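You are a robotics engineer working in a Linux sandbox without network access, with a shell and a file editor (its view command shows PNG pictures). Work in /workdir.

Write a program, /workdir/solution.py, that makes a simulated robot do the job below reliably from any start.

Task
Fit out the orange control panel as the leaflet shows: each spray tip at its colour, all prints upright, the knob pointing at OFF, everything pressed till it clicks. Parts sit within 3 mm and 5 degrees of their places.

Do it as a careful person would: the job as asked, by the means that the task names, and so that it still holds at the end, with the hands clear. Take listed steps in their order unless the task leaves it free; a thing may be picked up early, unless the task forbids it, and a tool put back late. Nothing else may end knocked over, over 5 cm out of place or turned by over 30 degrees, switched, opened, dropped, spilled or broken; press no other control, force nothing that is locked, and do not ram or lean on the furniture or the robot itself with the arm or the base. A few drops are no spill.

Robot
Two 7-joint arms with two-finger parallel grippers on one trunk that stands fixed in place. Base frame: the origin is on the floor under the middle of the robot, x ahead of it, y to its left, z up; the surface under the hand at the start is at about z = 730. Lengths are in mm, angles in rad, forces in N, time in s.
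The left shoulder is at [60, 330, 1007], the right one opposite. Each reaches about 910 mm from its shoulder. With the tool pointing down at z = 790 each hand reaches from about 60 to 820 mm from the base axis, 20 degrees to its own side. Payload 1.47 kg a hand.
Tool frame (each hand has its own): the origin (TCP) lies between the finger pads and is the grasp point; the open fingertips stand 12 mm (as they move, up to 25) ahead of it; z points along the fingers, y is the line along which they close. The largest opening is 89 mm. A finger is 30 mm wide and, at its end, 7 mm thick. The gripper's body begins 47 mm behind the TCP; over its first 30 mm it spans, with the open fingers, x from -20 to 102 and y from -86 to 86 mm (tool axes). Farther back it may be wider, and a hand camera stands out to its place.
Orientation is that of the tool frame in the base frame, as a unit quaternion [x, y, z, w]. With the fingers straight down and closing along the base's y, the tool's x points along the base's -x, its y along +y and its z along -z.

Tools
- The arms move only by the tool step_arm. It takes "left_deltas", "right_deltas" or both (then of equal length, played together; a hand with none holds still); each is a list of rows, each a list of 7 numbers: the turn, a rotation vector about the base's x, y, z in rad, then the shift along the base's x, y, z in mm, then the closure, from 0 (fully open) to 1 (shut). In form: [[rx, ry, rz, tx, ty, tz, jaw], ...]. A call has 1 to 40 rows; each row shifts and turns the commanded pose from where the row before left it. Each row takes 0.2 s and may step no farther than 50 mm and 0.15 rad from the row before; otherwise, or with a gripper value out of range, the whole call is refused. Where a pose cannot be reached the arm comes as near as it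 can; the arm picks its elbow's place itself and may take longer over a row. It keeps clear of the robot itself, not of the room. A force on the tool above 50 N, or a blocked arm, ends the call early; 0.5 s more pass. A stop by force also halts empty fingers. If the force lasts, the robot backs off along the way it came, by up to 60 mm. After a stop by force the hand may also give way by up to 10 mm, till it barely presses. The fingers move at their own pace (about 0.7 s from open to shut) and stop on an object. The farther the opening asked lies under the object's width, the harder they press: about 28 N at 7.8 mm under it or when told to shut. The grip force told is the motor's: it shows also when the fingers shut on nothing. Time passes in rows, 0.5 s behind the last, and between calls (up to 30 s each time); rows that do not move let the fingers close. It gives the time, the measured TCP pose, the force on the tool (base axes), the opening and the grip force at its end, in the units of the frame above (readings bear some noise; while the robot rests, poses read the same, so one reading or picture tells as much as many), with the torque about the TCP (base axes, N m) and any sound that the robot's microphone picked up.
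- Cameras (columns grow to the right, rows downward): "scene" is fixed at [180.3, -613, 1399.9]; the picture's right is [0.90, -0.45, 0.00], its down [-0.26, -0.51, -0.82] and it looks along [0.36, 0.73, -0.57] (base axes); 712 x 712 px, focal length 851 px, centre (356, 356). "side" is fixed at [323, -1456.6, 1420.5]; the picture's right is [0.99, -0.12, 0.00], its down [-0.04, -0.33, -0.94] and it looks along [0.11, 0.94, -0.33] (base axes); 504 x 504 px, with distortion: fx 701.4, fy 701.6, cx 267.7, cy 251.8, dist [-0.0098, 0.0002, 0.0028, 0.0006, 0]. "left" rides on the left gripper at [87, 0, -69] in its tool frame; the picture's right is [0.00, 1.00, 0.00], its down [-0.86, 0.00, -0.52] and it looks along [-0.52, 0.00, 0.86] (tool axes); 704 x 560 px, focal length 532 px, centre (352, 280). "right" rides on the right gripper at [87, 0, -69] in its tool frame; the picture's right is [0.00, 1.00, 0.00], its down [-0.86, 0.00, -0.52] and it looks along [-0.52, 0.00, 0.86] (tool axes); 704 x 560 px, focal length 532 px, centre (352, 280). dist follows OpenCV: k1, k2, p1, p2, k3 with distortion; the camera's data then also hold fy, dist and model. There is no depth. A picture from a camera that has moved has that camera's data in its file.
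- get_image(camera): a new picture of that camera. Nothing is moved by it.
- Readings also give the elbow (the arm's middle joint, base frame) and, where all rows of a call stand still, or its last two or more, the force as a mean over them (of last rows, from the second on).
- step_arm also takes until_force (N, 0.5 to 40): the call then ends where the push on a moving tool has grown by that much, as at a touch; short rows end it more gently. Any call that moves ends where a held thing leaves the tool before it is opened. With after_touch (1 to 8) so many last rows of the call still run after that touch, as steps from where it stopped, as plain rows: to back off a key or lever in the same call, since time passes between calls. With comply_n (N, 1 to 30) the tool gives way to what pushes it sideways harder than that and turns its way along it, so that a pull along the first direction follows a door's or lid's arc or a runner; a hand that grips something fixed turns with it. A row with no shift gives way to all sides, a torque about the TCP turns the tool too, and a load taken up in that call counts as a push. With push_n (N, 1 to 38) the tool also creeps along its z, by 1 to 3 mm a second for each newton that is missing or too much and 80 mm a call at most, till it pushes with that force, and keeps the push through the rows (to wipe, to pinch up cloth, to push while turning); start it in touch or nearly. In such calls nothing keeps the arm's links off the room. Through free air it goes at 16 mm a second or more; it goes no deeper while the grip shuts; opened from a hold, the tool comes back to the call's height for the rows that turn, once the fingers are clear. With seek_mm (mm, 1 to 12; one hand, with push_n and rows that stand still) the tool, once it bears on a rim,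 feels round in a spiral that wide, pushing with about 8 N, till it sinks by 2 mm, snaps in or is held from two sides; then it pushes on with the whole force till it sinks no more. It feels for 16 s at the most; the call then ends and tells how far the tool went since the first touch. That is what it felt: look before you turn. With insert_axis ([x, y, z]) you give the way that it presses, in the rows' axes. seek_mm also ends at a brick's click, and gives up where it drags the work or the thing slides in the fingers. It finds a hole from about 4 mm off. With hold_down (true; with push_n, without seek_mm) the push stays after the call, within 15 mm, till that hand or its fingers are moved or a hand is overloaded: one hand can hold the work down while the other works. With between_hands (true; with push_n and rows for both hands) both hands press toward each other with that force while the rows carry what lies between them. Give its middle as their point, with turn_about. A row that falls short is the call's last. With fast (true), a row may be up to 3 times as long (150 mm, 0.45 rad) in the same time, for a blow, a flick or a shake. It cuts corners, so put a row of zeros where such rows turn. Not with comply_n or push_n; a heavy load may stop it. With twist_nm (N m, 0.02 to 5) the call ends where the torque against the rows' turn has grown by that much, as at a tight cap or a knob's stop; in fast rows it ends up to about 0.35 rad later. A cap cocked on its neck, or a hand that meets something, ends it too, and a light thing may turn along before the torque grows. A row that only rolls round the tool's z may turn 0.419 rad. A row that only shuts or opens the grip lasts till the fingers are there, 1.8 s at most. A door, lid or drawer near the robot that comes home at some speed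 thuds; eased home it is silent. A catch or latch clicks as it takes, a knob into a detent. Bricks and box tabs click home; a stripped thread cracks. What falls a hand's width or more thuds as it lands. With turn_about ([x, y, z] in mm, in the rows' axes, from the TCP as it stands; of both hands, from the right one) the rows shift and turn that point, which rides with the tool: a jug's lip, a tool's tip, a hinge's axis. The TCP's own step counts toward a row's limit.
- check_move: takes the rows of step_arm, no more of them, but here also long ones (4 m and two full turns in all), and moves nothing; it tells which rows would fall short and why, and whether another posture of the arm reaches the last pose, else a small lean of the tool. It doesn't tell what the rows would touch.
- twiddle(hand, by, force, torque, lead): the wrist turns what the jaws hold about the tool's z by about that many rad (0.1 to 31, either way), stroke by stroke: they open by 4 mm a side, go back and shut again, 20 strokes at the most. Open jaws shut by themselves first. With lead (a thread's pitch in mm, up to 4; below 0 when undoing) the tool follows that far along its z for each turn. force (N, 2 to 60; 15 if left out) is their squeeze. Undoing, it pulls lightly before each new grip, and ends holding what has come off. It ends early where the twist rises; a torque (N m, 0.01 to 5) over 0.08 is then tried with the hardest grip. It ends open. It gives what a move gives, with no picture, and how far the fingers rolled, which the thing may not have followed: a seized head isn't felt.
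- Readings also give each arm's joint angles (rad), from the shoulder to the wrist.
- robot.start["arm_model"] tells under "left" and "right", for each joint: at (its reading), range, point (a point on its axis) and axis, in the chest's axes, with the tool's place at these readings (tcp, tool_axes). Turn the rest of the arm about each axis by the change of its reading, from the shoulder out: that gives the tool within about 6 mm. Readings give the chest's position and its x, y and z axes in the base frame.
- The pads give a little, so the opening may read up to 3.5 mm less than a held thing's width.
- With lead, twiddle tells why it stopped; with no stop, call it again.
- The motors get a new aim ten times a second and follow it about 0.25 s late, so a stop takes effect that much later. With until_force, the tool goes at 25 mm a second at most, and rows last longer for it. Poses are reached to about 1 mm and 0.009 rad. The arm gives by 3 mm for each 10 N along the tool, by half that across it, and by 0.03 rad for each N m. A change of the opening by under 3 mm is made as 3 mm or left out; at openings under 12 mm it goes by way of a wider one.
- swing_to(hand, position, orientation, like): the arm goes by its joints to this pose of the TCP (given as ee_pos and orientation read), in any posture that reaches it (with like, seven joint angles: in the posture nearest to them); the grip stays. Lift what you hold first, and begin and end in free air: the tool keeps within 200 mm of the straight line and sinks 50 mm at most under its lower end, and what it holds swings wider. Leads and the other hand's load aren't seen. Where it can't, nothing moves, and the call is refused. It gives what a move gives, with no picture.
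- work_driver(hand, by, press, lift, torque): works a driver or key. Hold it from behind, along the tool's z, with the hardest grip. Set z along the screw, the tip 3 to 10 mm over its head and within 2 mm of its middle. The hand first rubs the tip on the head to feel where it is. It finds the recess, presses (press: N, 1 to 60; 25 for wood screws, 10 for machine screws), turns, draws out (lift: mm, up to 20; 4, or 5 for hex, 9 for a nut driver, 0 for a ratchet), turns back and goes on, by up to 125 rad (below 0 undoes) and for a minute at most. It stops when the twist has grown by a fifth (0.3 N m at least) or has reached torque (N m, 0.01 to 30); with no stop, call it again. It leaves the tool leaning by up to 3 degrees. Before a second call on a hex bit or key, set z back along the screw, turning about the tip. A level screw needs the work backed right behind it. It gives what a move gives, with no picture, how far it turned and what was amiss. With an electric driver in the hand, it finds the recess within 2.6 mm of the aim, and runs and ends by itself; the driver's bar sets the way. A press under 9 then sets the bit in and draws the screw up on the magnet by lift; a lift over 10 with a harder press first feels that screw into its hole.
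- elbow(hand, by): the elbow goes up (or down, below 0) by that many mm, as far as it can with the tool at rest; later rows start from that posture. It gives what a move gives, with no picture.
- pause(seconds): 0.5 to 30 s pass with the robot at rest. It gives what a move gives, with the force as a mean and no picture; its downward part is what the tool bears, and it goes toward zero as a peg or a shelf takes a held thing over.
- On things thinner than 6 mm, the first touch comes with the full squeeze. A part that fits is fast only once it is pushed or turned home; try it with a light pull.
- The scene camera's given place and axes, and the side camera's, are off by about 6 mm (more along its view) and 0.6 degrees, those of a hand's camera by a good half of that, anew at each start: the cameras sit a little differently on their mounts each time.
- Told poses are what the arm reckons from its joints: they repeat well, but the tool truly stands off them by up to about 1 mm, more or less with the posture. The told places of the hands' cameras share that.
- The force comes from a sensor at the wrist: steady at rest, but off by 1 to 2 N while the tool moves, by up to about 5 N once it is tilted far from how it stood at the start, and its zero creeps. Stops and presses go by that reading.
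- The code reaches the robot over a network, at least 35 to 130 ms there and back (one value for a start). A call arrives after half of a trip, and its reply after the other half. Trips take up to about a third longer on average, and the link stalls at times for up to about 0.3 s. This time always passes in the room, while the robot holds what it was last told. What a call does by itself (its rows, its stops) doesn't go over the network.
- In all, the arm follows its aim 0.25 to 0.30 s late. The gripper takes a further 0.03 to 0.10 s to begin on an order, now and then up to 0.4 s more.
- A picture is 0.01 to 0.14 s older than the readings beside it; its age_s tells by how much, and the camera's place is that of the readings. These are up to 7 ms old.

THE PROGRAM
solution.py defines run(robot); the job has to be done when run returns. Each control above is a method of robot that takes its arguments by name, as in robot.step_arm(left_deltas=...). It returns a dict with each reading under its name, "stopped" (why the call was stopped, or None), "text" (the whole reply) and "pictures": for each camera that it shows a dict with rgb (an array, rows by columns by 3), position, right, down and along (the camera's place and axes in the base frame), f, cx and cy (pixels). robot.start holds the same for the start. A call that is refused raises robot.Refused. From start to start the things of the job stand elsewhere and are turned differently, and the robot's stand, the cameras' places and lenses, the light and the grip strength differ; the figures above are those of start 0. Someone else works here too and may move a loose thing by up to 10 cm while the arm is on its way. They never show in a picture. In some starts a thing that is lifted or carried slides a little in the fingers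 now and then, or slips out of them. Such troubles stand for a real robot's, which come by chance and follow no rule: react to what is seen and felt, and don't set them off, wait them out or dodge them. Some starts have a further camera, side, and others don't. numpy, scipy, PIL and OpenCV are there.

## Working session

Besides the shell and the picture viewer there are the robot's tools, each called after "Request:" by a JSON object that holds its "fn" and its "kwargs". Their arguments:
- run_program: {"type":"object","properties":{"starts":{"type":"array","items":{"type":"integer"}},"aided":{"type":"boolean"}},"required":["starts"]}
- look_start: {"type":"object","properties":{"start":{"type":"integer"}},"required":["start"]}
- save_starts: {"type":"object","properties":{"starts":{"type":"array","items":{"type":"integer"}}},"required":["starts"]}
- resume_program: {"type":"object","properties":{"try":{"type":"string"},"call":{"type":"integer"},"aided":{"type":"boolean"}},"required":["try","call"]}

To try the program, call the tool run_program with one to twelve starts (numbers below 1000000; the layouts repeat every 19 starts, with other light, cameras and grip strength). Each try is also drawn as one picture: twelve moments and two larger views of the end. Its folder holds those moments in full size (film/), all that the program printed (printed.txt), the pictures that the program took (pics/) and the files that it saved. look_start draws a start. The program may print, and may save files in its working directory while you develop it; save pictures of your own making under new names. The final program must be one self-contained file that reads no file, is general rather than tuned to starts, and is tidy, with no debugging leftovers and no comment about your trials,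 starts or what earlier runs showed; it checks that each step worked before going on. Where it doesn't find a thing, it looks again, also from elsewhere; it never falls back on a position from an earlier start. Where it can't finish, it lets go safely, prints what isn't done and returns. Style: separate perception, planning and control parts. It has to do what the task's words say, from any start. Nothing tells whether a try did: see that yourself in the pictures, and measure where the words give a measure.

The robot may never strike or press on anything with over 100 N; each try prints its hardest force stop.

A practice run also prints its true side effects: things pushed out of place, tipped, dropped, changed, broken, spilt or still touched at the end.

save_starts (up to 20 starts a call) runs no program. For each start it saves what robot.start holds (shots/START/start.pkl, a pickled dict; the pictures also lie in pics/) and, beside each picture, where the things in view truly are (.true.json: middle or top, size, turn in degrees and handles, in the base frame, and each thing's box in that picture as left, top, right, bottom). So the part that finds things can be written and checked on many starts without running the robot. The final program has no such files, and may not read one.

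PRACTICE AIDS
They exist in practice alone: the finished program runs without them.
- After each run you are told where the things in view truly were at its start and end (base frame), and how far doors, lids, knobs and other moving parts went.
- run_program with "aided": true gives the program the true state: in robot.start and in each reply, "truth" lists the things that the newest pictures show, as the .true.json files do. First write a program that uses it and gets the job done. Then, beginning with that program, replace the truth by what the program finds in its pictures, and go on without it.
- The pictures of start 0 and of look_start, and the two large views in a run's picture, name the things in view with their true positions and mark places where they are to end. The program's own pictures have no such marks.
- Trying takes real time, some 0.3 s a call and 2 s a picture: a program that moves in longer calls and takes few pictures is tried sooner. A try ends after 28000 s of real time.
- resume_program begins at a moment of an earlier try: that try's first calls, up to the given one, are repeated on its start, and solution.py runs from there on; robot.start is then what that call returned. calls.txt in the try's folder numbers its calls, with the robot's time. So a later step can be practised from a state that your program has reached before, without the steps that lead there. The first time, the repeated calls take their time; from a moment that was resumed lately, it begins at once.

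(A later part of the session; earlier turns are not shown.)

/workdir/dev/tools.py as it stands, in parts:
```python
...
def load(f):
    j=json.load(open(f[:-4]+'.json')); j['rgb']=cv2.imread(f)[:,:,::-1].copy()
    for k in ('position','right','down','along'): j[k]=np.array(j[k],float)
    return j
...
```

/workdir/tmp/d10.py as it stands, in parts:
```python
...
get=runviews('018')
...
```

```bash
cd /workdir && cat src/80_job.py dev/notes.py dev/lib.py
```

```text
class Fitter:
    """Takes, carries, inserts and presses parts, and checks each of these."""

    def __init__(self, hands, bench):
        self.hands, self.bench = hands, bench
        self.last_hold = None

    def planner(self, but=None):
        return PartPlanner({name: hand.planner for name, hand in self.hands.items()}, self.bench, but)

    def go_over(self, hold):
        hand, self.last_hold = self.hands[hold.hand], hold
        hand.take_over()
        hand.swing(moved(hold.tool, PartPlanner.LIFT * UP), hold.posture)
        return hand

    def aim_at(self, hand, part, hold, planned):
        """Look at the part again: the tool's pose for the hold now, or None if that needs a new plan."""
        view = hand.look()
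        seen = sight_closely(part, view)
        note('seen', seen.score, twist_between(part.pose, seen.pose))
        if seen.score < 0.23:
            self.bench.loose.remove(part)
            self.bench.false_leads.append(part)
            raise Setback(f"the {part.kind.name} isn't where it was")
        part.pose = seen.pose
        sight_neighbours(self.bench, part, view)
        tool = part.pose @ inverse(planned) @ hold.tool
        if gap_xy(planned, part.pose) > 10 or np.linalg.norm(turn_between(planned, part.pose)) > 0.15:
            return None
        return tool if np.isfinite(self.planner(part).room_for(tool[None], hold.opening)[0]) else None

    def take(self, part, hold):
        """Pick the part up; False if it lies otherwise than was planned for."""
        kind, grasp, planned = part.kind, hold.grasp, part.pose
        self.hands[hold.hand].set_opening(max(hold.opening + 15, 60))
        hand = self.go_over(hold)
        tool = self.aim_at(hand, part, hold, planned)
        if tool is not None:
            hand.lower_to(moved(tool, 40 * UP))
            tool = self.aim_at(hand, part, hold, planned)
        if tool is None:
            hand.line(moved(hold.tool, PartPlanner.LIFT * UP))
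            return False
        hand.set_opening(hold.opening)
        hand.lower_to(moved(tool, 25 * UP))
        hand.settle(moved(tool, 25 * UP))
        hand.lower_to(moved(hand.aim, -25 * UP))
        hand.settle(tool, 0.6, 3)
        hand.set_opening(grasp.width - 10)
        hand.rest()
        note('grip', hand.opening, grasp.width, hand.squeeze, hand.force, twist_between(tool, hand.pose))
        if not hand.has_grip or abs(hand.opening - grasp.width) > (15 if grasp.is_rough or kind.is_soft else 3.5):
            raise Setback(f"the fingers missed the {kind.name}")
        held = inverse(turn(z=hold.spin * kind.has_print) @ grasp.pose)
        held[[0, 2], 3] = (inverse(hand.pose) @ part.pose)[[0, 2], 3]
        self.bench.loose.remove(part)
        hand.load = Load(kind, held, hand.pose[2, :3].copy())
        hand.rise(PartPlanner.LIFT)
        return True

    def look_at_load(self, hand):
        view, load = hand.look(), hand.load
        pose, support = sight_in_hand(load, view)
        note('in hand', support, twist_between(load.pose, pose), hand.opening)
        load.pose = pose
        return view

    def put_down(self, hold, pose):
        """Set the held part on the table at the pose."""
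        hand = self.go_over(hold)
        kind, tool = hand.load.kind, hold.tool
        pose = pose @ turn(z=hold.spin * (not kind.has_print))
        if not hold.grasp.is_rough:
            self.look_at_load(hand)
            tool = pose @ inverse(hand.load.pose)
        hand.lower_to(moved(tool, 8 * UP))
        hand.feel_down(12, 2.5)
        note('down', twist_between(tool, hand.pose), hand.stopped is not None)
        hand.let_go(hold.opening)
        self.bench.loose.insert(0, Sighting(kind, moved(pose, (hand.pose[:3, 3] - tool[:3, 3]) * (1, 1, 0)), 1.0))
        hand.rise(PartPlanner.LIFT)

    def set_aside(self, hand):
        """Put down a part that can't go where it was meant to."""
        grasp = Grasp(inverse(hand.load.pose), hand.opening)
        way = self.planner().way_down(hand.name, hand.load.kind, grasp)
        if way is None:
            hand.line(moved(hand.aim, (TABLE_Z - hand.pose[2, 3]) * UP), pace=5.0, until_force=3)
            hand.let_go(hand.opening + 10)
            hand.rise(PartPlanner.LIFT + 30)
        else:
            self.put_down(*way)

    def aim_for_seat(self, hand, seat, hold):
        """Look at the held part and the panel: the tool's pose with the part home."""
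        bench, kind = self.bench, seat.kind
        view = self.look_at_load(hand)
        panel, support = find_panel(bench, view, [(kind.shape, hand.pose @ hand.load.pose)])
        note('panel', support, twist_between(bench.panel, panel))
        if support < 0.35:
            raise Setback("the panel isn't where it was")
        bench.panel = panel
        home = panel @ seat.local @ turn(z=hold.spin * (not kind.has_print)) @ inverse(hand.load.pose)
        room = self.planner().room_for(moved(home, (0.6 * kind.entry + 1) * UP)[None], hand.opening)[0]
        if np.isinf(room) or np.linalg.norm(turn_between(hold.tool, home)) > 0.35:
            raise Setback(f"the {kind.name} lies badly in the fingers")
        return home

    def insert(self, seat, hold):
        """Bring the held part into its seat, as far as it slides."""
        hand, entry = self.go_over(hold), seat.kind.entry
        for height in (25, 4, 1.5):
            home = self.aim_for_seat(hand, seat, hold)
            hand.lower_to(moved(home, (entry + height) * UP))
        hand.settle(moved(home, (entry + 1.5) * UP), 0.25, 8)
        note('hover', twist_between(home, hand.pose))

        def left():
            return hand.pose[2, 3] - home[2, 3]

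        hand.feel_down(entry + 1.5, 3)
        note('touch', twist_between(home, hand.pose), hand.force, hand.stopped is not None)
        if left() > entry - 2:
            hand.push(10, seek_mm=3)
            note('seek', twist_between(home, hand.pose), hand.force, hand.stopped)
            hand.ease_off()
        elif left() > 2.5:
            hand.feel_down(left() + 3, 8)
            note('push', twist_between(home, hand.pose), hand.force)
        if left() > entry - 2:
            raise Setback(f"the {seat.kind.name} didn't go in")
        hand.let_go(hold.opening)
        seat.filled = True
        hand.rise(PartPlanner.LIFT - 10)

    def nearest_hold(self, holds, purpose):
        def cost(hold):
            hand = self.hands[hold.hand]
            return hold.cost + hold.grasp.cost + 0.1 * np.abs(hold.posture - hand.joints).max() + 0.1 * hand.is_parked

        if not holds:
            raise Setback(f"no hand has room to {purpose}")
        return min(holds, key=cost)

    def press(self, seat):
        """Press on the part until it clicks."""
        kind = seat.kind
        holds = self.planner(seat).holds(kind, self.bench.panel @ seat.local, presses_of(kind), tilt_cost=0.8)
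        hold = self.nearest_hold(holds, f"press the {kind.name}")
        self.hands[hold.hand].set_opening(hold.opening)
        hand = self.go_over(hold)
        hand.lower_to(moved(hold.tool, (kind.entry + 5) * UP))
        hand.settle(moved(hold.tool, (kind.entry + 5) * UP))
        hand.feel_down(kind.entry + 9, 3)
        note('top', twist_between(hold.tool, hand.pose), hand.force)
        if hand.pose[2, 3] < hold.tool[2, 3] - 2.5:
            seat.filled = False
            raise Setback(f"the {kind.name} isn't in its seat")
        hand.push(7)
        note('   7', twist_between(hold.tool, hand.pose), hand.force)
        for force in (18, 27, 36):
            hand.push(force, lean=0.27)
            note('  ', force, twist_between(hold.tool, hand.pose), hand.force)
            proud = hand.pose[2, 3] - hold.tool[2, 3]
            if hand.heard and proud < 1.5:
                break
        hand.rise(PartPlanner.LIFT + 15)
        if proud > 2.5:
            seat.filled = False
            raise Setback(f"the {kind.name} doesn't go home")
        seat.home = True

    def withdraw(self, hand):
        """Bring a hand up from wherever a setback left it, and put down what it still holds."""
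        if self.last_hold:
            self.bench.bad_holds.append(self.last_hold.tool)
            self.last_hold = None
        if hand.has_grip and not hand.load:
            hand.set_opening(hand.opening + 10)
        if hand.pose[2, 3] < TABLE_Z + 130:
            hand.rise(TABLE_Z + 150 - hand.pose[2, 3])
        if hand.load:
            self.set_aside(hand)


# =============================================================================
# The job
# =============================================================================


class Job:
    MOST_SETBACKS = 15
    MOST_MOVES = 120

    def __init__(self, robot):
        self.bench = Bench(Room())
        self.hands = {name: Hand(robot, name, self.bench.room) for name in ("left", "right")}
        for hand, other in itertools.permutations(self.hands.values()):
            hand.other = other
            hand.planner.parked_arm = other.planner.outline(other.planner.rest_posture)
        self.scout = Scout(self.hands, self.bench)
        self.fitter = Fitter(self.hands, self.bench)

    def next_move(self, seats):
        """The easiest way to bring a part to one of the seats: (seat, part, transfers)."""
        moves = []
        for seat in seats:
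            kind, goal = seat.kind, self.bench.panel @ seat.local
            if not any(move[0].kind is kind for move in moves):
                at_seat = self.fitter.planner().holds(kind, moved(goal, 0.4 * kind.entry * UP), tilt_cost=0.8)
                for part in [part for part in self.bench.loose if part.kind is kind]:
                    most = min((cost_of(move[2]) for move in moves), default=np.inf)
                    if route := self.fitter.planner(part).route(kind, part.pose, at_seat, goal, most):
                        moves.append((seat, part, route))
        if not moves:
            raise Setback(f"no part can be brought to {seats[0]}")
        return moves[-1]

    def advance(self, seats):
        """One move toward filling the seats of a step."""
        started = [seat for seat in seats if seat.filled]
        if started:
            self.fitter.press(started[0])
            return
        seat, part, route = self.next_move(seats)
        note('==', seat.kind.name, part.pose[:3, 3], [(t.take.hand, pitch_of(t.take.grasp), round(t.cost, 1)) for t in route])
        if not self.fitter.take(part, route[0].take):
            return
        if len(route) > 1:
            self.fitter.put_down(route[0].leave, route[0].pose)
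        else:
            self.fitter.insert(seat, route[0].leave)

    def open_seats(self):
        """What is left of the first step that isn't done."""
        return next(filter(None, ([seat for seat in step if not seat.home] for step in self.bench.steps)), [])

    def recover(self):
        hand = min(self.hands.values(), key=lambda hand: hand.is_parked)
        self.fitter.withdraw(hand)
        if self.bench.clutter:
            self.scout.look_again(hand)

    def work(self):
        setbacks, troubled = 0, False
        for _ in range(self.MOST_MOVES):
            try:
                if troubled:
                    self.recover()
                    troubled = False
                elif not self.bench.clutter:
                    self.hands["right"].park()
                    self.hands["left"].raise_elbow()
                    self.scout.survey()
                elif self.open_seats():
                    self.advance(self.open_seats())
                else:
                    return
            except Setback as setback:
                print(f"Setback: {setback}.")
                note('SETBACK', setback)
                setbacks, troubled = setbacks + 1, True
                if setbacks > self.MOST_SETBACKS:
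                    return

    def finish(self):
        for hand in sorted(self.hands.values(), key=lambda hand: hand.is_parked):
            try:
                self.fitter.withdraw(hand)
                hand.park()
            except Setback as setback:
                print(f"While withdrawing: {setback}.")
        undone = [str(seat) for seat in self.bench.seats if not seat.home] if self.bench.steps else ["everything"]
        print("Not done: " + "; ".join(undone) + "." if undone else "The panel is fitted out.")


def run(robot):
    job = Job(robot)
    job.work()
    job.finish()

import pickle as _pk
def _fmt(x):
    if isinstance(x,np.ndarray):
        if x.shape==(6,): return '[%.1f %.1f %.1f|%.1f %.1f %.1f]'%(*x[:3],*np.degrees(x[3:]))
        return '['+' '.join('%.1f'%v for v in x.ravel())+']'
    if isinstance(x,(float,np.floating)): return '%.2f'%x
    return str(x).replace('np.float64','')
_calls=[0]; _out=open('notes.txt','w')
def note(*a): _out.write('%d '%_calls[0]+' '.join(map(_fmt,a))+'\n'); _out.flush()
def pitch_of(g):
    if g.is_rough: return 'E%d'%round(np.degrees(np.arccos(abs(g.pose[2,1]))))
    return int(round(np.degrees(np.arctan2(g.pose[2,0],-g.pose[2,2]))))
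class _Counting:
    def __init__(s,r): s._r=r
    def __getattr__(s,n):
        f=getattr(s._r,n)
        if n in('start','Refused'): return f
        def g(**k):
            _calls[0]+=1; r=f(**k)
            if r.get('heard'): note('HEARD',r['heard'])
            if r.get('stopped') and 'as was asked' not in r['stopped']: note('STOPPED',r['stopped'][:200])
            return r
        return g
_run=run
def run(robot):
    import traceback
    try: _run(_Counting(robot))
    except Exception: note(traceback.format_exc()[-900:]); print('CRASH')

import os as _os
_KN={k.name:k for k in KINDS}
def _save(job):
    b=job.bench
    np.savez_compressed('clutter.npz',g=np.float16(np.minimum(b.clutter.gaps,101)))
    _pk.dump(dict(wall=b.room.wall_y,leaf=b.room.leaflets,panel=b.panel,rack=b.rack,loose=[(p.kind.name,p.pose,p.score) for p in b.loose],
      seats=[(s.kind.name,s.filled,s.home) for s in b.seats],cams={n:(h.camera.mount,h.camera.tint,h.closure) for n,h in job.hands.items()}),open('state%d.pkl'%_calls[0],'wb'))
_nm=Job.next_move
def _next(self,*a): _save(self); return _nm(self,*a)
Job.next_move=_next
def _resume(d,c,state=None,patch=None):
    work=Job.work
    def do(job):
        S=_pk.load(open(f'/workdir/runs/{d}/state{state or c}.pkl','rb')); b=job.bench; _calls[0]=c
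        b.room.wall_y,b.room.leaflets,b.panel,b.rack=S['wall'],S['leaf'],S['panel'],S['rack']
        b.loose=[Sighting(_KN[n],p,s) for n,p,s in S['loose']]
        b.steps=leaflet_steps([n.split()[0] for n,_,_ in S['seats'][-5:]])
        for s,(n,f,h) in zip(b.seats,S['seats']): s.filled,s.home=f,h
        for n,h in job.hands.items(): h.camera.mount,h.camera.tint,h.closure=S['cams'][n]
        b.clutter=Clutter.__new__(Clutter); b.clutter.gaps=np.float32(np.load(f'/workdir/runs/{d}/clutter.npz')['g'])
        if patch: patch(job)
        work(job)
    Job.work=do
_look=Hand.look
def _look2(self):
    v=_look(self); open('views.pkl','ab').write(_pk.dumps((_calls[0],self.name,v.tool,v.opening,self.camera.mount.copy(),self.camera.tint.copy(),self.load and (self.load.kind.name,self.load.pose,self.load.up)))); return v
Hand.look=_look2
import pickle,sys,glob,time,os,json
_src=''.join(open(f).read() for f in sorted(glob.glob('/workdir/src/*.py')))
exec(compile(_src,'ALL','exec'))
open('/workdir/tmp/ALL.py','w').write(_src)
np.set_printoptions(precision=2,suppress=True,linewidth=170)
def middle_of(x): return x.middle
def rundir(s):
    return sorted(d for d in glob.glob(f'/workdir/runs/0*_start{s}') if os.path.exists(d+'/log.pkl') and int(d.split('/')[-1][:3])>=8)[0]
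def loadlog(s): return pickle.load(open(rundir(s)+'/log.pkl','rb'))
def told(pic):
    return frame(Rotation.from_matrix(np.array([pic['right'],pic['down'],pic['along']]).T).as_matrix(),pic['position'])
def tr(D,name): return [t for t in D['truth'] if name in t['name']]
def kind_of(t):
    for k in KINDS:
        if all(w in t['name'] for w in k.name.split()) and t['name']!='control panel': return k
def mounts(): return pickle.load(open('/workdir/tmp/mounts.pkl','rb'))
def loadviews(s,tags=('survey',),calibrated=True):
    D=loadlog(s); cams={h:Camera() for h in ('left','right')}
    if calibrated:
        C=mounts()
        for h in cams: cams[h].mount=C[s,h][0]
    V=[View(l['pic'],l['pose'],l['opening'],cams[l['hand']]) for l in D['log'] if l['tag'] in tags]
    for c in cams.values(): learn_tint(c,[v for v in V if v.camera is c])
    return D,V,cams
def show(m): return np.ascontiguousarray(m[::-1,::-1])
KN={k.name:k for k in KINDS}
def loadbench(s):
    f=f'/workdir/tmp/bench{s}.pkl'
    P,R,wall,leaf,S=pickle.load(open(f'/workdir/tmp/scene{s}.pkl','rb'))
    TR=pickle.load(open('/workdir/tmp/truth.pkl','rb'))
    b=Bench(Room(wall,leaf),P,R)
    for n,p in TR[s][1:]:
        c=[Sighting(KN[n],q,sc) for m,q,sc in S if m==n and np.linalg.norm(middle_of(Sighting(KN[n],q,0))-middle_of(Sighting(KN[n],p,0)))<7]
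        x=c[0] if c else Sighting(KN[n],p,0)
        if KN[n].has_print: x.pose=p
        b.loose.append(x)
    b.clutter=Clutter.__new__(Clutter)
    if not os.path.exists(f):
        D,V,cams=loadviews(s,('survey','panel'))
        pickle.dump(np.float16(Clutter(V,b.things(),(b.room.distance(MAP_POINTS)>8)&(MAP_POINTS[...,0]>250)).gaps),open(f,'wb'))
    b.clutter.gaps=np.float32(pickle.load(open(f,'rb')))
    st=pickle.load(open(f'/workdir/shots/{s}/start.pkl','rb'))
    arms={h:ArmPlanner(Kinematics(st['arm_model'][h],np.array(st['chest position'],float)),b.room) for h in ('left','right')}
    for a,o in (('left','right'),('right','left')): arms[a].parked_arm=arms[o].outline(arms[o].rest_posture)
    return b,arms
def pitch_of(g):
    z=g.pose[:3,2]
    if g.is_rough: return 'E%d'%round(np.degrees(np.arccos(abs(g.pose[2,1]))))
    return int(round(np.degrees(np.arctan2(g.pose[2,0],-g.pose[2,2]))))
def runviews(run):
    d=glob.glob(f'/workdir/runs/{run}*')[0]; out={}
    files={int(os.path.basename(f).split('_')[0]):f for f in glob.glob(d+'/pics/*.png') if not os.path.basename(f).startswith('000')}
    f=open(d+'/views.pkl','rb'); recs=[]
    while True:
        try: recs.append(pickle.load(f))
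        except EOFError: break
    loads={}
    for (c,h,tool,op,mount,tint,*ld),k in zip(recs,sorted(files)):
        out[c]=(files[k],tool,op,Camera(mount,tint)); loads[c]=Load(KN[ld[0][0]],*ld[0][1:]) if ld and ld[0] else None
    def get(c):
        f,tool,op,cam=out[c]; j=json.load(open(f[:-4]+'.json')); j['rgb']=cv2.imread(f)[:,:,::-1].copy()
        return View(j,tool,op,cam)
    get.calls=sorted(out); get.dir=d; get.loads=loads
    return get
def state(run,c):
    d=glob.glob(f'/workdir/runs/{run}*')[0]
    cs=sorted(int(os.path.basename(f)[5:-4]) for f in glob.glob(d+'/state*.pkl')); return pickle.load(open(d+'/state%d.pkl'%max(x for x in cs if x<=c),'rb'))
def crop(v,things=(),centre=None,r=110,out=440,gamma=.6,label=''):
    c=v.project(np.asarray(centre if centre is not None else things[0][1][:3,3],float)); k=out/(2*r)
    M=np.array([[k,0,out/2-k*(c[0]-.5)-.5],[0,k,out/2-k*(c[1]-.5)-.5]])
    im=cv2.warpAffine((255*(v.rgb/255).clip(0,1)**gamma).astype(np.uint8)[...,::-1].copy(),M,(out,out),flags=cv2.INTER_CUBIC)
    for sh,p in things:
        for u in v.edges_of(sh,p)[1]: cv2.circle(im,tuple(np.int32((u-c)*k+out/2)),0,(0,255,0),-1)
    cv2.putText(im,str(label),(5,18),0,.55,(255,255,0),1)
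    return im
def sheet(tiles,n=4,f='/workdir/tmp/m1.jpg'):
    tiles=list(tiles)
    while len(tiles)%n: tiles.append(0*tiles[0])
    cv2.imwrite(f,np.vstack([np.hstack(tiles[i:i+n]) for i in range(0,len(tiles),n)]),[1,90])

def benchat(run,c):
    S=state(run,c); d=glob.glob(f'/workdir/runs/{run}*')[0]; b=Bench(Room(S['wall'],S['leaf']),S['panel'],S['rack'])
    b.loose=[Sighting(KN[n],p,s) for n,p,s in S['loose']]; b.steps=leaflet_steps([n.split()[0] for n,_,_ in S['seats'][-5:]])
    for s,(n,f,h) in zip(b.seats,S['seats']): s.filled,s.home=f,h
    b.clutter=Clutter.__new__(Clutter); b.clutter.gaps=np.float32(np.load(d+'/clutter.npz')['g'])
    st=pickle.load(open('/workdir/shots/%d/start.pkl'%(int(d.split('start')[-1])%19),'rb'))
    arms={h:ArmPlanner(Kinematics(st['arm_model'][h],np.array(st['chest position'],float)),b.room) for h in ('left','right')}
    for a,o in (('left','right'),('right','left')): arms[a].parked_arm=arms[o].outline(arms[o].rest_posture)
    return b,arms
def dots(im,v,shape,pose,cc,r,col=(0,255,0)):
    out=im.shape[0]
    for u in v.edges_of(shape,pose)[1]: cv2.circle(im,tuple(np.int32((u-cc)*out/(2*r)+out/2)),1,col,-1)
def inhand(get,c,r=130,out=480,pose=None):
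    v=get(c); L=get.loads[c]; k=L.kind
    if pose is None: pose=sight_in_hand(L,v)[0]
    p=v.tool@pose; im=crop(v,[],p[:3,3],r=r,out=out,label=c); sh=Squashed(k.shape,(v.opening+.3)/k.shape.head.width[0]) if k.is_soft else k.shape
    dots(im,v,sh,p,v.project(p[:3,3]),r); return im
```

```bash
cd /workdir && cat src/45_room.py src/47_grasps.py
```

```text
@dataclass
class Solid:
    """A box, or a cylinder along z, centred on its pose."""
    pose: np.ndarray
    half: tuple
    is_round: bool = False

    def distance(self, points):
        local = (points - self.pose[:3, 3]) @ self.pose[:3, :3]
        if self.is_round:
            out = np.stack([np.hypot(local[..., 0], local[..., 1]) - self.half[0],
                            np.abs(local[..., 2]) - self.half[2]], -1)
        else:
            out = np.abs(local) - self.half
        return np.linalg.norm(np.maximum(out, 0), axis=-1) + np.minimum(out.max(-1), 0)


@dataclass
class Room:
    """The wall at the left and the leaflets at the back. Until they are seen, they are taken to be close."""
    wall_y: float = 490.0
    leaflets: list = field(default_factory=lambda: [shift(710, y, TABLE_Z) for y in (-400, 0, 400)])

    def distance(self, points):
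        nearest = self.wall_y - points[..., 1]
        for leaflet in self.leaflets:
            x, y, z = np.moveaxis(carry(inverse(leaflet), points), -1, 0)
            ahead = z * np.sin(LEAFLET_LEAN) - x * np.cos(LEAFLET_LEAN)
            beside, above = np.abs(y) - LEAFLET_WIDTH / 2 - 5, z - LEAFLET_HEIGHT
            nearest = np.minimum(nearest, np.maximum.reduce([ahead, beside, above]))
        return nearest


def spread(poses, points):
    """The points of a frame at each of several poses."""
    return np.einsum("nij,pj->npi", poses[:, :3, :3], points) + poses[:, None, :3, 3]


def clearance(points, solids, within):
    """For each row of points, the least distance to any of the solids, up to `within`."""
    least = np.full(points.shape[:2], float(within))
    low = points[..., 2] < TABLE_Z + Clutter.TALLEST + within
    if low.any():
        points = points[low]
        centre = points.mean(0)
        extent = np.linalg.norm(points - centre, axis=1).max() + within
        for solid in solids:
            if solid.distance(centre[None])[0] < extent:
                least[low] = np.minimum(least[low], solid.distance(points))
    return least.min(1)


class ArmPlanner:
    """Postures and joint-space routes of one arm that keep off the room and the other arm."""

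    ARM_MARGIN = 12.0
    WANTED_GAPS = (6, 25, 115, 20, 30)
    HAND = np.vstack(gripper_points(FULL_OPENING))[::5]

    def __init__(self, kinematics, room):
        self.kin = kinematics
        self.room = room
        side = np.sign(kinematics.shoulder[1])
        self.rest_pose = shift(340, 300 if side > 0 else -400, 1050) @ turn(z=-1.3 * side) @ TOOL_DOWN
        self.rest_posture = self.kin.solve(self.rest_pose[None], self.kin.seeds(self.rest_pose[None], 0.0))[0][0]
        self.parked_arm = None

    def arm_room(self, q):
        centres, radii = self.kin.balls(q)
        return (np.minimum(self.room.distance(centres), centres[..., 2] - TABLE_Z - 45) - radii).min(1)

    def strain(self, q):
        """A cost for postures that are swivelled, stretched or close to the room."""
        return 0.15 * np.abs(q[:, 2]) + 0.3 * (1.0 - q[:, 3]).clip(0) + 0.3 * (1 - self.arm_room(q) / 50).clip(0)

    def postures(self, poses, leads=()):
        """The best posture for each pose, and whether it holds also at the pose's leads (shifted poses)."""
        poses = np.asarray(poses, float).reshape(-1, 4, 4)
        best, found = np.zeros((len(poses), 7)), np.zeros(len(poses), bool)
        knuckle = poses[:, :3, 3] - 247 * poses[:, :3, 2]
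        open_ = np.linalg.norm(knuckle - self.kin.shoulder, axis=1) < 715
        for swivel in self.kin.SWIVELS:
            rows = np.flatnonzero(open_ & ~found)
            if not len(rows):
                break
            q, good = self.kin.solve(poses[rows], self.kin.seeds(poses[rows], swivel))
            good &= self.arm_room(q) > self.ARM_MARGIN
            if self.parked_arm and good.any():
                good[good] = (self.gaps(q[good], self.parked_arm)[:, 3:] > self.WANTED_GAPS[3:]).all(1)
            for lead in leads:
                if good.any():
                    there, fine = self.kin.solve(lead[rows[good]], q[good], rounds=10)
                    smooth = np.abs(there - q[good]).max(1) < 0.9
                    good[good] = fine & smooth & (self.arm_room(there) > self.ARM_MARGIN)
            best[rows[good]], found[rows[good]] = q[good], True
        return best, found

    def gaps(self, q, other):
        """For rows of joint angles: how far arm and hand keep off the room, the table and the other arm."""
        hand = spread(self.kin.forward(q)[0], self.HAND)
        centres, radii = self.kin.balls(q)
        apart = np.linalg.norm(centres[:, :, None] - other[0], axis=-1) - radii[:, None] - other[1]
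        hand_apart = np.linalg.norm(hand[:, :, None] - other[0], axis=-1) - other[1]
        return np.stack([self.arm_room(q), self.room.distance(hand).min(1), hand[..., 2].min(1) - TABLE_Z,
                         apart.min((1, 2)), hand_apart.min((1, 2))], 1)

    def straightened(self, start, end, legs):
        """Postures from start to end whose tool keeps near the straight line, or None."""
        guesses = np.linspace(start, end, legs + 1)
        poses = self.kin.forward(guesses)[0]
        for pose, share in zip(poses[1:-1], np.arange(1, legs) / legs):
            wanted = poses[0] * (1 - share) + poses[-1] * share
            pose[:3, :3] = swing_onto(pose[:3, 2], wanted[:3, 2]) @ pose[:3, :3]
            pose[:3, 3] = wanted[:3, 3]
        q, good = self.kin.solve(poses[1:-1], guesses[1:-1], keep_swivel=False)
        return [*q, end] if good.all() else None

    def route(self, start, end, other):
        """Postures to swing through from start to end, or None. `other` is the other arm as (centres, radii)."""
        wanted = np.minimum(self.WANTED_GAPS, self.gaps(np.array([start, end]), other).min(0) - 4)

        def free(a, b):
            return (self.gaps(np.linspace(a, b, 25), other) >= wanted).all()

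        if free(start, end):
            return [end]
        for legs in (2, 4):
            stops = self.straightened(start, end, legs)
            if stops and all(free(a, b) for a, b in zip([start] + stops, stops)):
                return stops
        ends = self.kin.forward(np.array([start, end]))[0][:, :3, 3]
        spots = [(min(p[0], 520), np.clip(p[1], -400, self.room.wall_y - 220), 1000) for p in (ends.mean(0), *ends)]
        q, found = self.postures([moved(turn(z=yaw) @ TOOL_DOWN, spot) for spot in spots + [self.rest_pose[:3, 3]]
                                  for yaw in np.arange(-3, 3.1, 0.75)])
        q = sorted(q[found], key=lambda via: np.abs(via - start).max() + np.abs(via - end).max())
        firsts, lasts = [via for via in q if free(start, via)], [via for via in q if free(via, end)]
        for first, last in sorted(itertools.product(firsts, lasts), key=lambda pair: np.abs(pair[0] - pair[1]).max()):
            if first is last:
                return [first, end]
            if free(first, last):
                return [first, last, end]
        return None

    def outline(self, q):
        """The whole arm as (centres, radii), for the other arm to avoid."""
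        centres, radii = self.kin.balls(q[None])
        hand = carry(self.kin.forward(q[None])[0][0], [(20, 0, -100), (0, 0, -20)])
        return np.vstack([centres[0], hand]), np.r_[radii, 100, 70]


def viewing_poses(target, distance, slants, yaws):
    """Tool poses whose camera looks at the target, slanted from the vertical by each of the slants."""
    camera_ahead = CAMERA_MOUNT @ shift(z=distance)
    lean = np.arctan2(-CAMERA_MOUNT[0, 2], CAMERA_MOUNT[2, 2])
    poses = []
    for slant, yaw in itertools.product(slants, yaws):
        tool = turn(z=yaw) @ turn(y=lean - slant) @ TOOL_DOWN
        poses.append(moved(tool, np.asarray(target, float) - (tool @ camera_ahead)[:3, 3]))
    return np.array(poses)


@dataclass(eq=False)
class Grasp:
    """A way to put the fingers to a part: the tool's pose in the part's frame, and the opening there."""
    pose: np.ndarray
    width: float
    cost: float = 0.0
    gaps: tuple = (5.0, 2.5)
    is_rough: bool = False


def pinch(pitch, width, span, floors, cost, slide=0.0):
    """The grasp at a pitch whose pads cover most of the part's axis over the span, or None if it is too slight.

    `floors` are the surfaces that the fingertips keep off, each as (direction, distance from the part's origin).
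    """
    tool = turn(y=np.radians(pitch)) @ TOOL_DOWN
    across, along = tool[:3, 0], tool[:3, 2]
    tips = grid_of(30, 0.5)[:, [0, 2, 1]]
    for direction, distance in floors:
        tips = tips[tips @ direction + 15 * abs(across @ direction) <= distance - 0.8]
    line = np.linspace(*span, 12)[:, None] * UP - tips[:, None]
    aside, depth = line @ across, -line @ along
    covered = np.minimum((13 - np.abs(aside)) / 5, (depth - 1.5) / 2.5).clip(0, 1).mean(1) * (span[1] - span[0])
    astray = np.abs(aside.mean(1) - slide) * (2.0 if slide else 0.15) + 0.1 * np.abs(depth.mean(1) - 7.5)
    best = np.argmax(np.minimum(covered, 9) - astray)
    if covered[best] < 2.5:
        return None
    return Grasp(moved(tool, tips[best] - fingertip_reach(width) * along), width, cost + 1.5 / covered[best])


@cache
def grasps_of(kind):
    """Grasps on the part's head: from above, for turning it over, from the side, from below, and end to end."""
    shape, head = kind.shape, kind.shape.head
    top = (UP, shape.high)
    grasps = []
    for k in range(1 if head.is_round else 4):
        width, breadth = head.width[(k + 1) % len(head.width)], head.width[k % len(head.width)]
        level, tilted, turning = ((-UP, min(-shape.low, depth)) for depth in (2.0, 0.4 * kind.entry, 11.0))
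        families = [(0, [level], 0.0, slide) for slide in (0, -7, 7)]
        families += [(pitch, [tilted], 0.05, 0) for pitch in (12, -12, 24, -24, 36, -33, 48)]
        families += [(180 + pitch, [top], 0.0, 0) for pitch in (0, 20, -20)]
        for sign in (1, -1):
            side = (np.array([-sign, 0, 0]), breadth / 2)
            families += [(sign * pitch, [side, turning], 0.2, 0) for pitch in (35, 45, 55)]
            families += [(sign * pitch, [side, top], 0.2, 0) for pitch in (125, 135, 145)]
            families += [(sign * pitch, [side], 0.0, slide) for pitch in (90, 70, 110) for slide in (0, -7, 7)]
            families += [(sign * 90, [side], 0.1, sign * slide) for slide in (11, 14)]
        for pitch, floors, cost, slide in families:
            grasp = pinch(pitch, width, (head.low, head.high), floors, cost + 0.02 * abs(slide), slide)
            if grasp:
                grasps.append(replace(grasp, pose=turn(z=k * np.pi / 2) @ grasp.pose))
    return grasps + cornerwise_grasps(shape)


def cornerwise_grasps(shape):
    """Grasps by the ends or corners of a round part that lies too close to something for a grasp on its head."""
    grasps = []
    for yaw in np.radians([angle for angle in np.arange(0, 360, 7.5) if angle % 180 and shape.head.is_round]):
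        tool = turn(y=-np.pi / 2) @ turn(z=yaw) @ TOOL_DOWN
        x, y, _ = carry(inverse(tool), shape.rim_points).T
        touches = np.array([x[y > y.max() - 0.2].mean(), x[y < y.min() + 0.2].mean()])
        width = np.ptp(y)
        skew = np.arctan2(np.ptp(touches), width)
        if skew < 0.45 and np.ptp(touches) < 16:
            for slide in np.linspace(-1, 1, 5) * (12 - np.ptp(touches) / 2):
                pose = tool @ shift(touches.mean() + slide, y.max() - width / 2, 6.5 - fingertip_reach(width))
                cost = 0.7 + 0.4 * (abs(np.cos(yaw)) > 0.1) + skew + 0.04 * abs(slide)
                grasps.append(Grasp(pose, width, cost, (4.0, 2.5), is_rough=True))
    return grasps


@cache
def presses_of(kind):
    """Ways to set the fingertips on a part's head: flat, or with their lower edge. They straddle a bore or a paddle."""
    head = kind.shape.head
    raised = kind is ROCKER
    height = head.high if raised else kind.shape.high
    presses = []
    for k, pitch in itertools.product(range(1 if head.is_round else 4), (0, 12, -12, 24, -24, 36, -33, 48)):
        opening = kind.shape.tiers[-1].width[(k + 1) % 2] + 3.0 if raised else 9.0 if head.bore and pitch else 0.0
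        edge = shift(15 * np.sign(pitch), 0, -fingertip_reach(opening))
        pose = turn(z=k * np.pi / 2) @ shift(z=height + 0.5) @ turn(y=np.radians(pitch)) @ TOOL_DOWN @ edge
        presses.append(Grasp(pose, opening, 0.2 * (pitch != 0), (0.0,)))
    return presses


def solids_of(shape, pose):
    return [Solid(pose @ shift(z=(tier.low + tier.high) / 2),
                  (tier.width[0] / 2, tier.width[-1] / 2, (tier.high - tier.low) / 2), tier.is_round)
            for tier in shape.tiers]


@dataclass
class Hold:
    """A hand at a part: its grasp, the tool's pose, the arm's posture high over that, and the opening to come with."""
    hand: str
    grasp: Grasp
    spin: float
    tool: np.ndarray
    posture: np.ndarray
    opening: float
    cost: float


@dataclass
class Transfer:
    """A part is taken with one hold and left at a pose with another."""
    take: Hold
    leave: Hold
    pose: np.ndarray
    cost: float


def cost_of(transfers):
    return sum(transfer.cost for transfer in transfers)


class PartPlanner:
    """Finds how a part gets to its seat, by way of free places on the table where one grasp can't do it."""

    LIFT = 110.0
    SPINS = np.radians(np.arange(0, 360, 15))

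    def __init__(self, arms, bench, part=None):
        self.arms, self.bench = arms, bench
        self.solids = bench.solids(but=part)

    def candidates(self, kind, pose, grasps):
        spins = self.SPINS if kind.shape.head.is_round else self.SPINS[:1]
        spun = np.array([pose @ turn(z=spin) for spin in spins])
        for grasp in grasps:
            tools = spun @ grasp.pose
            usable = (tools[:, 2, 2] < -np.cos(1.06)) & (np.abs(tools[:, 2, 1]) < 0.2)
            if usable.any():
                tools = tools[usable]
                low = spread(tools, gripper_points(grasp.width)[0])[..., 2].min(1)
                rise = (TABLE_Z + 0.7 - low).clip(0)
                tools[:, 2, 3] += rise
                yield grasp, spins[usable][rise < 3], tools[rise < 3]

    def room_for(self, tools, opening):
        """The cost of the tight spots round the hand as it comes down to each pose; inf where it doesn't fit."""
        fingers, rest = (spread(tools, points) for points in gripper_points(opening))
        solids = [*self.solids, self.bench.clutter]
        tight, *above = (clearance(fingers + rise * UP, [*solids, self.bench.room], 5) for rise in (1.4, 5, 9.5))
        beside = np.min(above, 0)
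        around = np.minimum(self.bench.room.distance(rest), rest[..., 2] - TABLE_Z).min(1)
        around = np.minimum(around, clearance(rest, solids, 20))
        cost = 0.6 * (1 - beside / 5).clip(0) + 0.5 * (1 - around / 20).clip(0)
        for tool in self.bench.bad_holds:
            apart = np.linalg.norm(tools[:, :3, 3] - tool[:3, 3], axis=1) / 8
            cost += np.exp(-apart ** 2 - (np.linalg.norm(tools[:, :3, :3] - tool[:3, :3], axis=(1, 2)) / 0.6) ** 2)
        return np.where((np.minimum(tight, beside) > 1.2) & (around > 5), cost, np.inf)

    def holds(self, kind, pose, grasps=None, tilt_cost=0.3):
        """Every way for a hand to be at a part that has this pose."""
        fitting = []
        for grasp, spins, tools in self.candidates(kind, pose, grasps or grasps_of(kind)):
            if len(tools):
                costs = np.array([self.room_for(tools, grasp.width + 2 * gap) + 0.15 * (grasp.gaps[0] - gap)
                                  for gap in grasp.gaps])
                tilts = np.arccos(-tools[:, 2, 2].clip(-1, 1)) * np.where(tools[:, 2, 0] < 0, 1.4, 1.0)
                fitting += [(grasp, spin, tool, grasp.width + 2 * grasp.gaps[column.argmin()], column.min() + tilt_cost * tilt ** 2)
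                            for spin, tool, column, tilt in zip(spins, tools, costs.T, tilts) if np.isfinite(column.min())]
        if not fitting:
            return []
        tools = np.array([entry[2] for entry in fitting])
        high, middle = (np.array([moved(tool, share * self.LIFT * UP) for tool in tools]) for share in (1, 0.5))
        holds = []
        for name, arm in self.arms.items():
            postures, found = arm.postures(high, leads=[middle, tools])
            strain = arm.strain(postures)
            holds += [Hold(name, grasp, spin, tool, postures[i], opening, cost + strain[i])
                      for i, (grasp, spin, tool, opening, cost) in enumerate(fitting) if found[i]]
        return holds

    @staticmethod
    def best_transfer(kind, takes, leaves, pose):
        """The cheapest pair of holds with one hand and one grasp; a print also keeps its turn in the hand."""
        def key(hold):
            return hold.hand, hold.grasp, hold.spin * kind.has_print
        cheapest = {key(hold): hold for hold in sorted(leaves, key=lambda hold: -hold.cost)}
        transfers = [Transfer(take, cheapest[key(take)], pose, 1 + take.grasp.cost + take.cost + cheapest[key(take)].cost)
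                     for take in takes if key(take) in cheapest]
        return min(transfers, key=lambda transfer: transfer.cost, default=None)

    def free_places(self, count=2):
        """Clear spots on the table in front, where both hands reach well."""
        spots = np.array([(x, y, TABLE_Z) for x in range(320, 530, 15) for y in range(-140, 330, 15)], float)
        room = clearance(spots[:, None] + 10 * UP, [*self.solids, self.bench.clutter], 100)
        merit = np.minimum(room, 70) - 0.08 * np.linalg.norm(spots[:, :2] - (420, 60), axis=1)
        places = []
        for _ in range(count):
            places.append(spots[merit.argmax()])
            merit[np.linalg.norm(spots - places[-1], axis=1) < 90] = -np.inf
        return places

    def stopovers(self, kind, pose):
        """Poses on the table at which the part may be taken anew."""
        upright = pose[2, 2] > 0.7
        rests = [(kind.standing, 6 if kind.has_print else 1)] + [(rest, 8) for rest in kind.lying if not upright]
        return [moved(turn(z=yaw) @ rest, spot) for spot in self.free_places() for rest, turns in rests
                for yaw in np.arange(turns) * 2 * np.pi / turns]

    def route(self, kind, pose, at_seat, seat, most=np.inf):
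        """The cheapest chain of transfers from the pose to the seat, where the holds `at_seat` fit.

        None if there is none that costs less than `most`.
        """
        stops = self.stopovers(kind, pose)
        first = self.holds(kind, pose)
        grasps = [grasp for grasp in grasps_of(kind) if not grasp.is_rough or any(hold.grasp is grasp for hold in first)]
        holds_at = cache(lambda k: self.holds(kind, stops[k], grasps) if k >= 0 else first)
        best, best_cost = None, most
        frontier, visited = [(0.0, -1, [])], set()
        while frontier:
            frontier.sort(key=lambda entry: entry[0])
            cost, here, chain = frontier.pop(0)
            if here in visited or cost + 1.3 >= best_cost:
                continue
            visited.add(here)
            if not kind.has_print or (stops[here] if chain else pose)[2, 2] > 0.9:
                last = self.best_transfer(kind, holds_at(here), at_seat, seat)
                if last and cost + last.cost < best_cost:
                    best, best_cost = chain + [last], cost + last.cost
            if cost + 2.6 < best_cost and holds_at(here):
                for k in set(range(len(stops))) - visited:
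                    step = self.best_transfer(kind, holds_at(here), holds_at(k), stops[k])
                    if step:
                        frontier.append((cost + step.cost, k, chain + [step]))
        return best



    def way_down(self, hand, kind, grasp):
        """How a hand that holds a part with this grasp can put it on the table: (hold, the part's pose), or None."""
        poses = [moved(turn(z=yaw) @ rest, spot) for spot in self.free_places()
                 for rest in kind.all_rests for yaw in np.arange(8) * np.pi / 4]
        ways = [(hold, pose) for pose in poses for hold in self.holds(kind, pose, [grasp]) if hold.hand == hand]
        return min(ways, key=lambda way: way[0].cost - 0.5 * way[1][2, 2], default=None)
```

```bash
cd /workdir && cat tmp/d10.py; ls runs | tail -30; python3 - <<'E'
import json,glob
f=glob.glob('/workdir/shots/0/**/*.true.json',recursive=True); print(f)
for t in json.load(open(f[0])) if isinstance(json.load(open(f[0])),list) else json.load(open(f[0])).get('things',[]): print(t)
E
```

```text
exec(open('dev/lib.py').read())
get=runviews('018')
def mk(p,colour='red'):
    return Shape([Tier(-p['L'], -p['g1'], (p['d'],), "steel"),Tier(-p['g1'], -p['g0'], (p['gd'],), "steel"),Tier(-p['g0'], 0, (p['d'],), "steel"),
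      Tier(0, p['H'], (p['D'],), colour, p['bore'],p['ch']),Tier(0,p['floor'],(p['bore'],),colour)],[('steel',circle(0,0,p['core']/2))],relief=p['rel'])
p=dict(L=17.8,g1=12.3,g0=9.4,d=11.5,gd=9.4,H=15,D=21.9,bore=14.5,ch=1.2,floor=9,core=9.3,rel=0.)
cases=[]
for cs,col,pitch in (((720,726),'yellow',-35),((796,802),'green',-35),((680,686),'red',12)):
    k=TIPS[col]; g=[g for g in grasps_of(k) if pitch_of(g)==pitch][0]
    for c in cs:
        v=get(c); pose=v.tool@inverse(g.pose); closing=v.tool[:3,1]
        axes = np.stack([unit(np.cross(closing, pose[:3, 2])), closing, pose[:3, 2]], 1)
        cases.append([c,v,pose,(.4,.3,1.5,.005,.004,.01) if pitch<0 else (1.5,.3,.4,.005,.004,.01),axes])
for cs,name in (((663,666),'red tip'),((710,),'yellow tip'),((752,755),'green tip'),((779,),'green tip'),((835,),'white tip')):
    S=state('018',cs[0]); part=[Sighting(KN[n],q,s) for n,q,s in S['loose'] if n==name][0]
    for c in cs:
        v=get(c); pose=best_fit(part.kind.shape,[part.pose],[v],8,ON_TABLE,.3)[0]; pose[2,3]=part.pose[2,3]; cases.append([c,v,pose,(3,3,.4,.004,.004,.15),np.eye(3)])
def fits(p):
    sh=mk(p); return [fit_edges(sh,pose,[v],fr,(6,4,2,1.5),ax) for c,v,pose,fr,ax in cases]
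def total(p): return np.mean([f.support for f in fits(p)])
best=total(p); print(best)
for step in (.8,.4,.2,.2):
    for k in p:
        for sgn in (1,-1):
            while True:
                q=dict(p); q[k]+=sgn*step; t=total(q)
                if t>best+.001 and q['rel']>=0: p,best=q,t
                else: break
    print('%.3f'%best,{k:round(v,2) for k,v in p.items()},flush=True)
T=[]; sh=mk(p)
for (c,v,pose,fr,ax),f in zip(cases,fits(p)):
    print(c,'%.2f'%f.support,twist_between(pose,f.pose)*(1,1,1,57,57,57))
    if c in (720,802,686,666,710,835):
        im=crop(v,[],carry(f.pose,(0,0,-1)),r=90,out=500,label=c); cc=v.project(carry(f.pose,(0,0,-1)))
        for u in v.edges_of(sh,f.pose)[1]: cv2.circle(im,tuple(np.int32((u-cc)*500/180+250)),1,(0,255,0),-1)
        T.append(im)
sheet(T,3)
009_start1
009_start10
009_start11
009_start2
009_start3
009_start4
009_start5
009_start6
009_start7
009_start8
009_start9
010_start12
010_start13
010_start14
010_start16
010_start17
010_start18
011_start16
012_start16
013_start0
014_start0
015_start0
016_start0
017_start0
018_start0
019_start0
020_start1
020_start2
020_start3
020_start4
['/workdir/shots/0/pics/000_side.true.json', '/workdir/shots/0/pics/000_scene.true.json', '/workdir/shots/0/pics/000_right.true.json', '/workdir/shots/0/pics/000_left.true.json']
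{'name': 'control panel', 'centre': [620.0, 115.0, 753.0], 'size': [290.0, 144.0, 46.0], 'yaw': -90.0, 'tilt': 0, 'foot_top_z': [730.0, 776.0], 'box': [275, 270, 355, 332]}
{'name': 'grommet', 'centre': [398.0, -16.0, 737.0], 'size': [26.0, 26.0, 15.0], 'yaw': 142.0, 'tilt': 0, 'foot_top_z': [730.0, 745.0], 'box': [220, 324, 231, 334]}
{'name': 'red spray tip', 'centre': [629.0, -85.0, 750.0], 'size': [22.0, 22.0, 33.0], 'yaw': -90.0, 'tilt': 0, 'foot_top_z': [734.0, 767.0], 'box': [328, 323, 338, 335]}
{'name': 'grommet', 'centre': [402.0, 286.0, 737.0], 'size': [26.0, 26.0, 15.0], 'yaw': -139.0, 'tilt': 0, 'foot_top_z': [730.0, 745.0], 'box': [215, 276, 225, 284]}
{'name': 'yellow spray tip', 'centre': [430.0, -126.0, 741.0], 'size': [22.0, 22.0, 33.0], 'yaw': 36.0, 'tilt': 90, 'foot_top_z': [730.0, 752.0], 'box': [234, 344, 251, 356]}
{'name': 'grommet', 'centre': [723.0, 89.0, 737.0], 'size': [26.0, 26.0, 15.0], 'yaw': -174.0, 'tilt': 0, 'foot_top_z': [730.0, 745.0], 'box': [351, 299, 361, 308]}
{'name': 'green spray tip', 'centre': [726.0, -155.0, 741.0], 'size': [22.0, 22.0, 33.0], 'yaw': -180.0, 'tilt': 90, 'foot_top_z': [730.0, 752.0], 'box': [377, 342, 394, 353]}
{'name': 'grommet', 'centre': [402.0, 151.0, 737.0], 'size': [26.0, 26.0, 15.0], 'yaw': 76.0, 'tilt': 0, 'foot_top_z': [730.0, 745.0], 'box': [217, 296, 228, 304]}
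{'name': 'white spray tip', 'centre': [528.0, -122.0, 741.0], 'size': [22.0, 22.0, 33.0], 'yaw': -113.0, 'tilt': 90, 'foot_top_z': [726.0, 756.0], 'box': [281, 340, 298, 351]}
{'name': 'grommet', 'centre': [329.0, 312.0, 737.0], 'size': [26.0, 26.0, 15.0], 'yaw': 113.0, 'tilt': 0, 'foot_top_z': [730.0, 745.0], 'box': [187, 273, 197, 282]}
{'name': 'black spray tip', 'centre': [567.0, -153.0, 741.0], 'size': [22.0, 22.0, 33.0], 'yaw': 63.0, 'tilt': 90, 'foot_top_z': [726.0, 756.0], 'box': [301, 345, 318, 356]}
{'name': 'pressure gauge', 'centre': [474.0, 122.0, 743.0], 'size': [50.0, 50.0, 27.0], 'yaw': 89.0, 'tilt': 0, 'foot_top_z': [730.0, 757.0], 'box': [243, 292, 263, 309]}
{'name': 'hour meter', 'centre': [472.0, 13.0, 742.0], 'size': [46.0, 26.0, 25.0], 'yaw': 162.0, 'tilt': 0, 'foot_top_z': [730.0, 755.0], 'box': [245, 313, 268, 327]}
{'name': 'blue indicator', 'centre': [538.0, 411.0, 741.0], 'size': [22.0, 22.0, 27.0], 'yaw': 89.0, 'tilt': 90, 'foot_top_z': [730.0, 752.0], 'box': [262, 257, 269, 266]}
{'name': 'rocker unit', 'centre': [493.0, 299.0, 744.0], 'size': [24.0, 32.0, 28.0], 'yaw': 122.0, 'tilt': 0, 'foot_top_z': [730.0, 758.0], 'box': [246, 269, 261, 281]}
{'name': 'soap knob', 'centre': [486.0, 201.0, 739.0], 'size': [32.0, 32.0, 18.0], 'yaw': -45.0, 'tilt': 0, 'foot_top_z': [730.0, 749.0], 'box': [248, 284, 261, 293]}
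```

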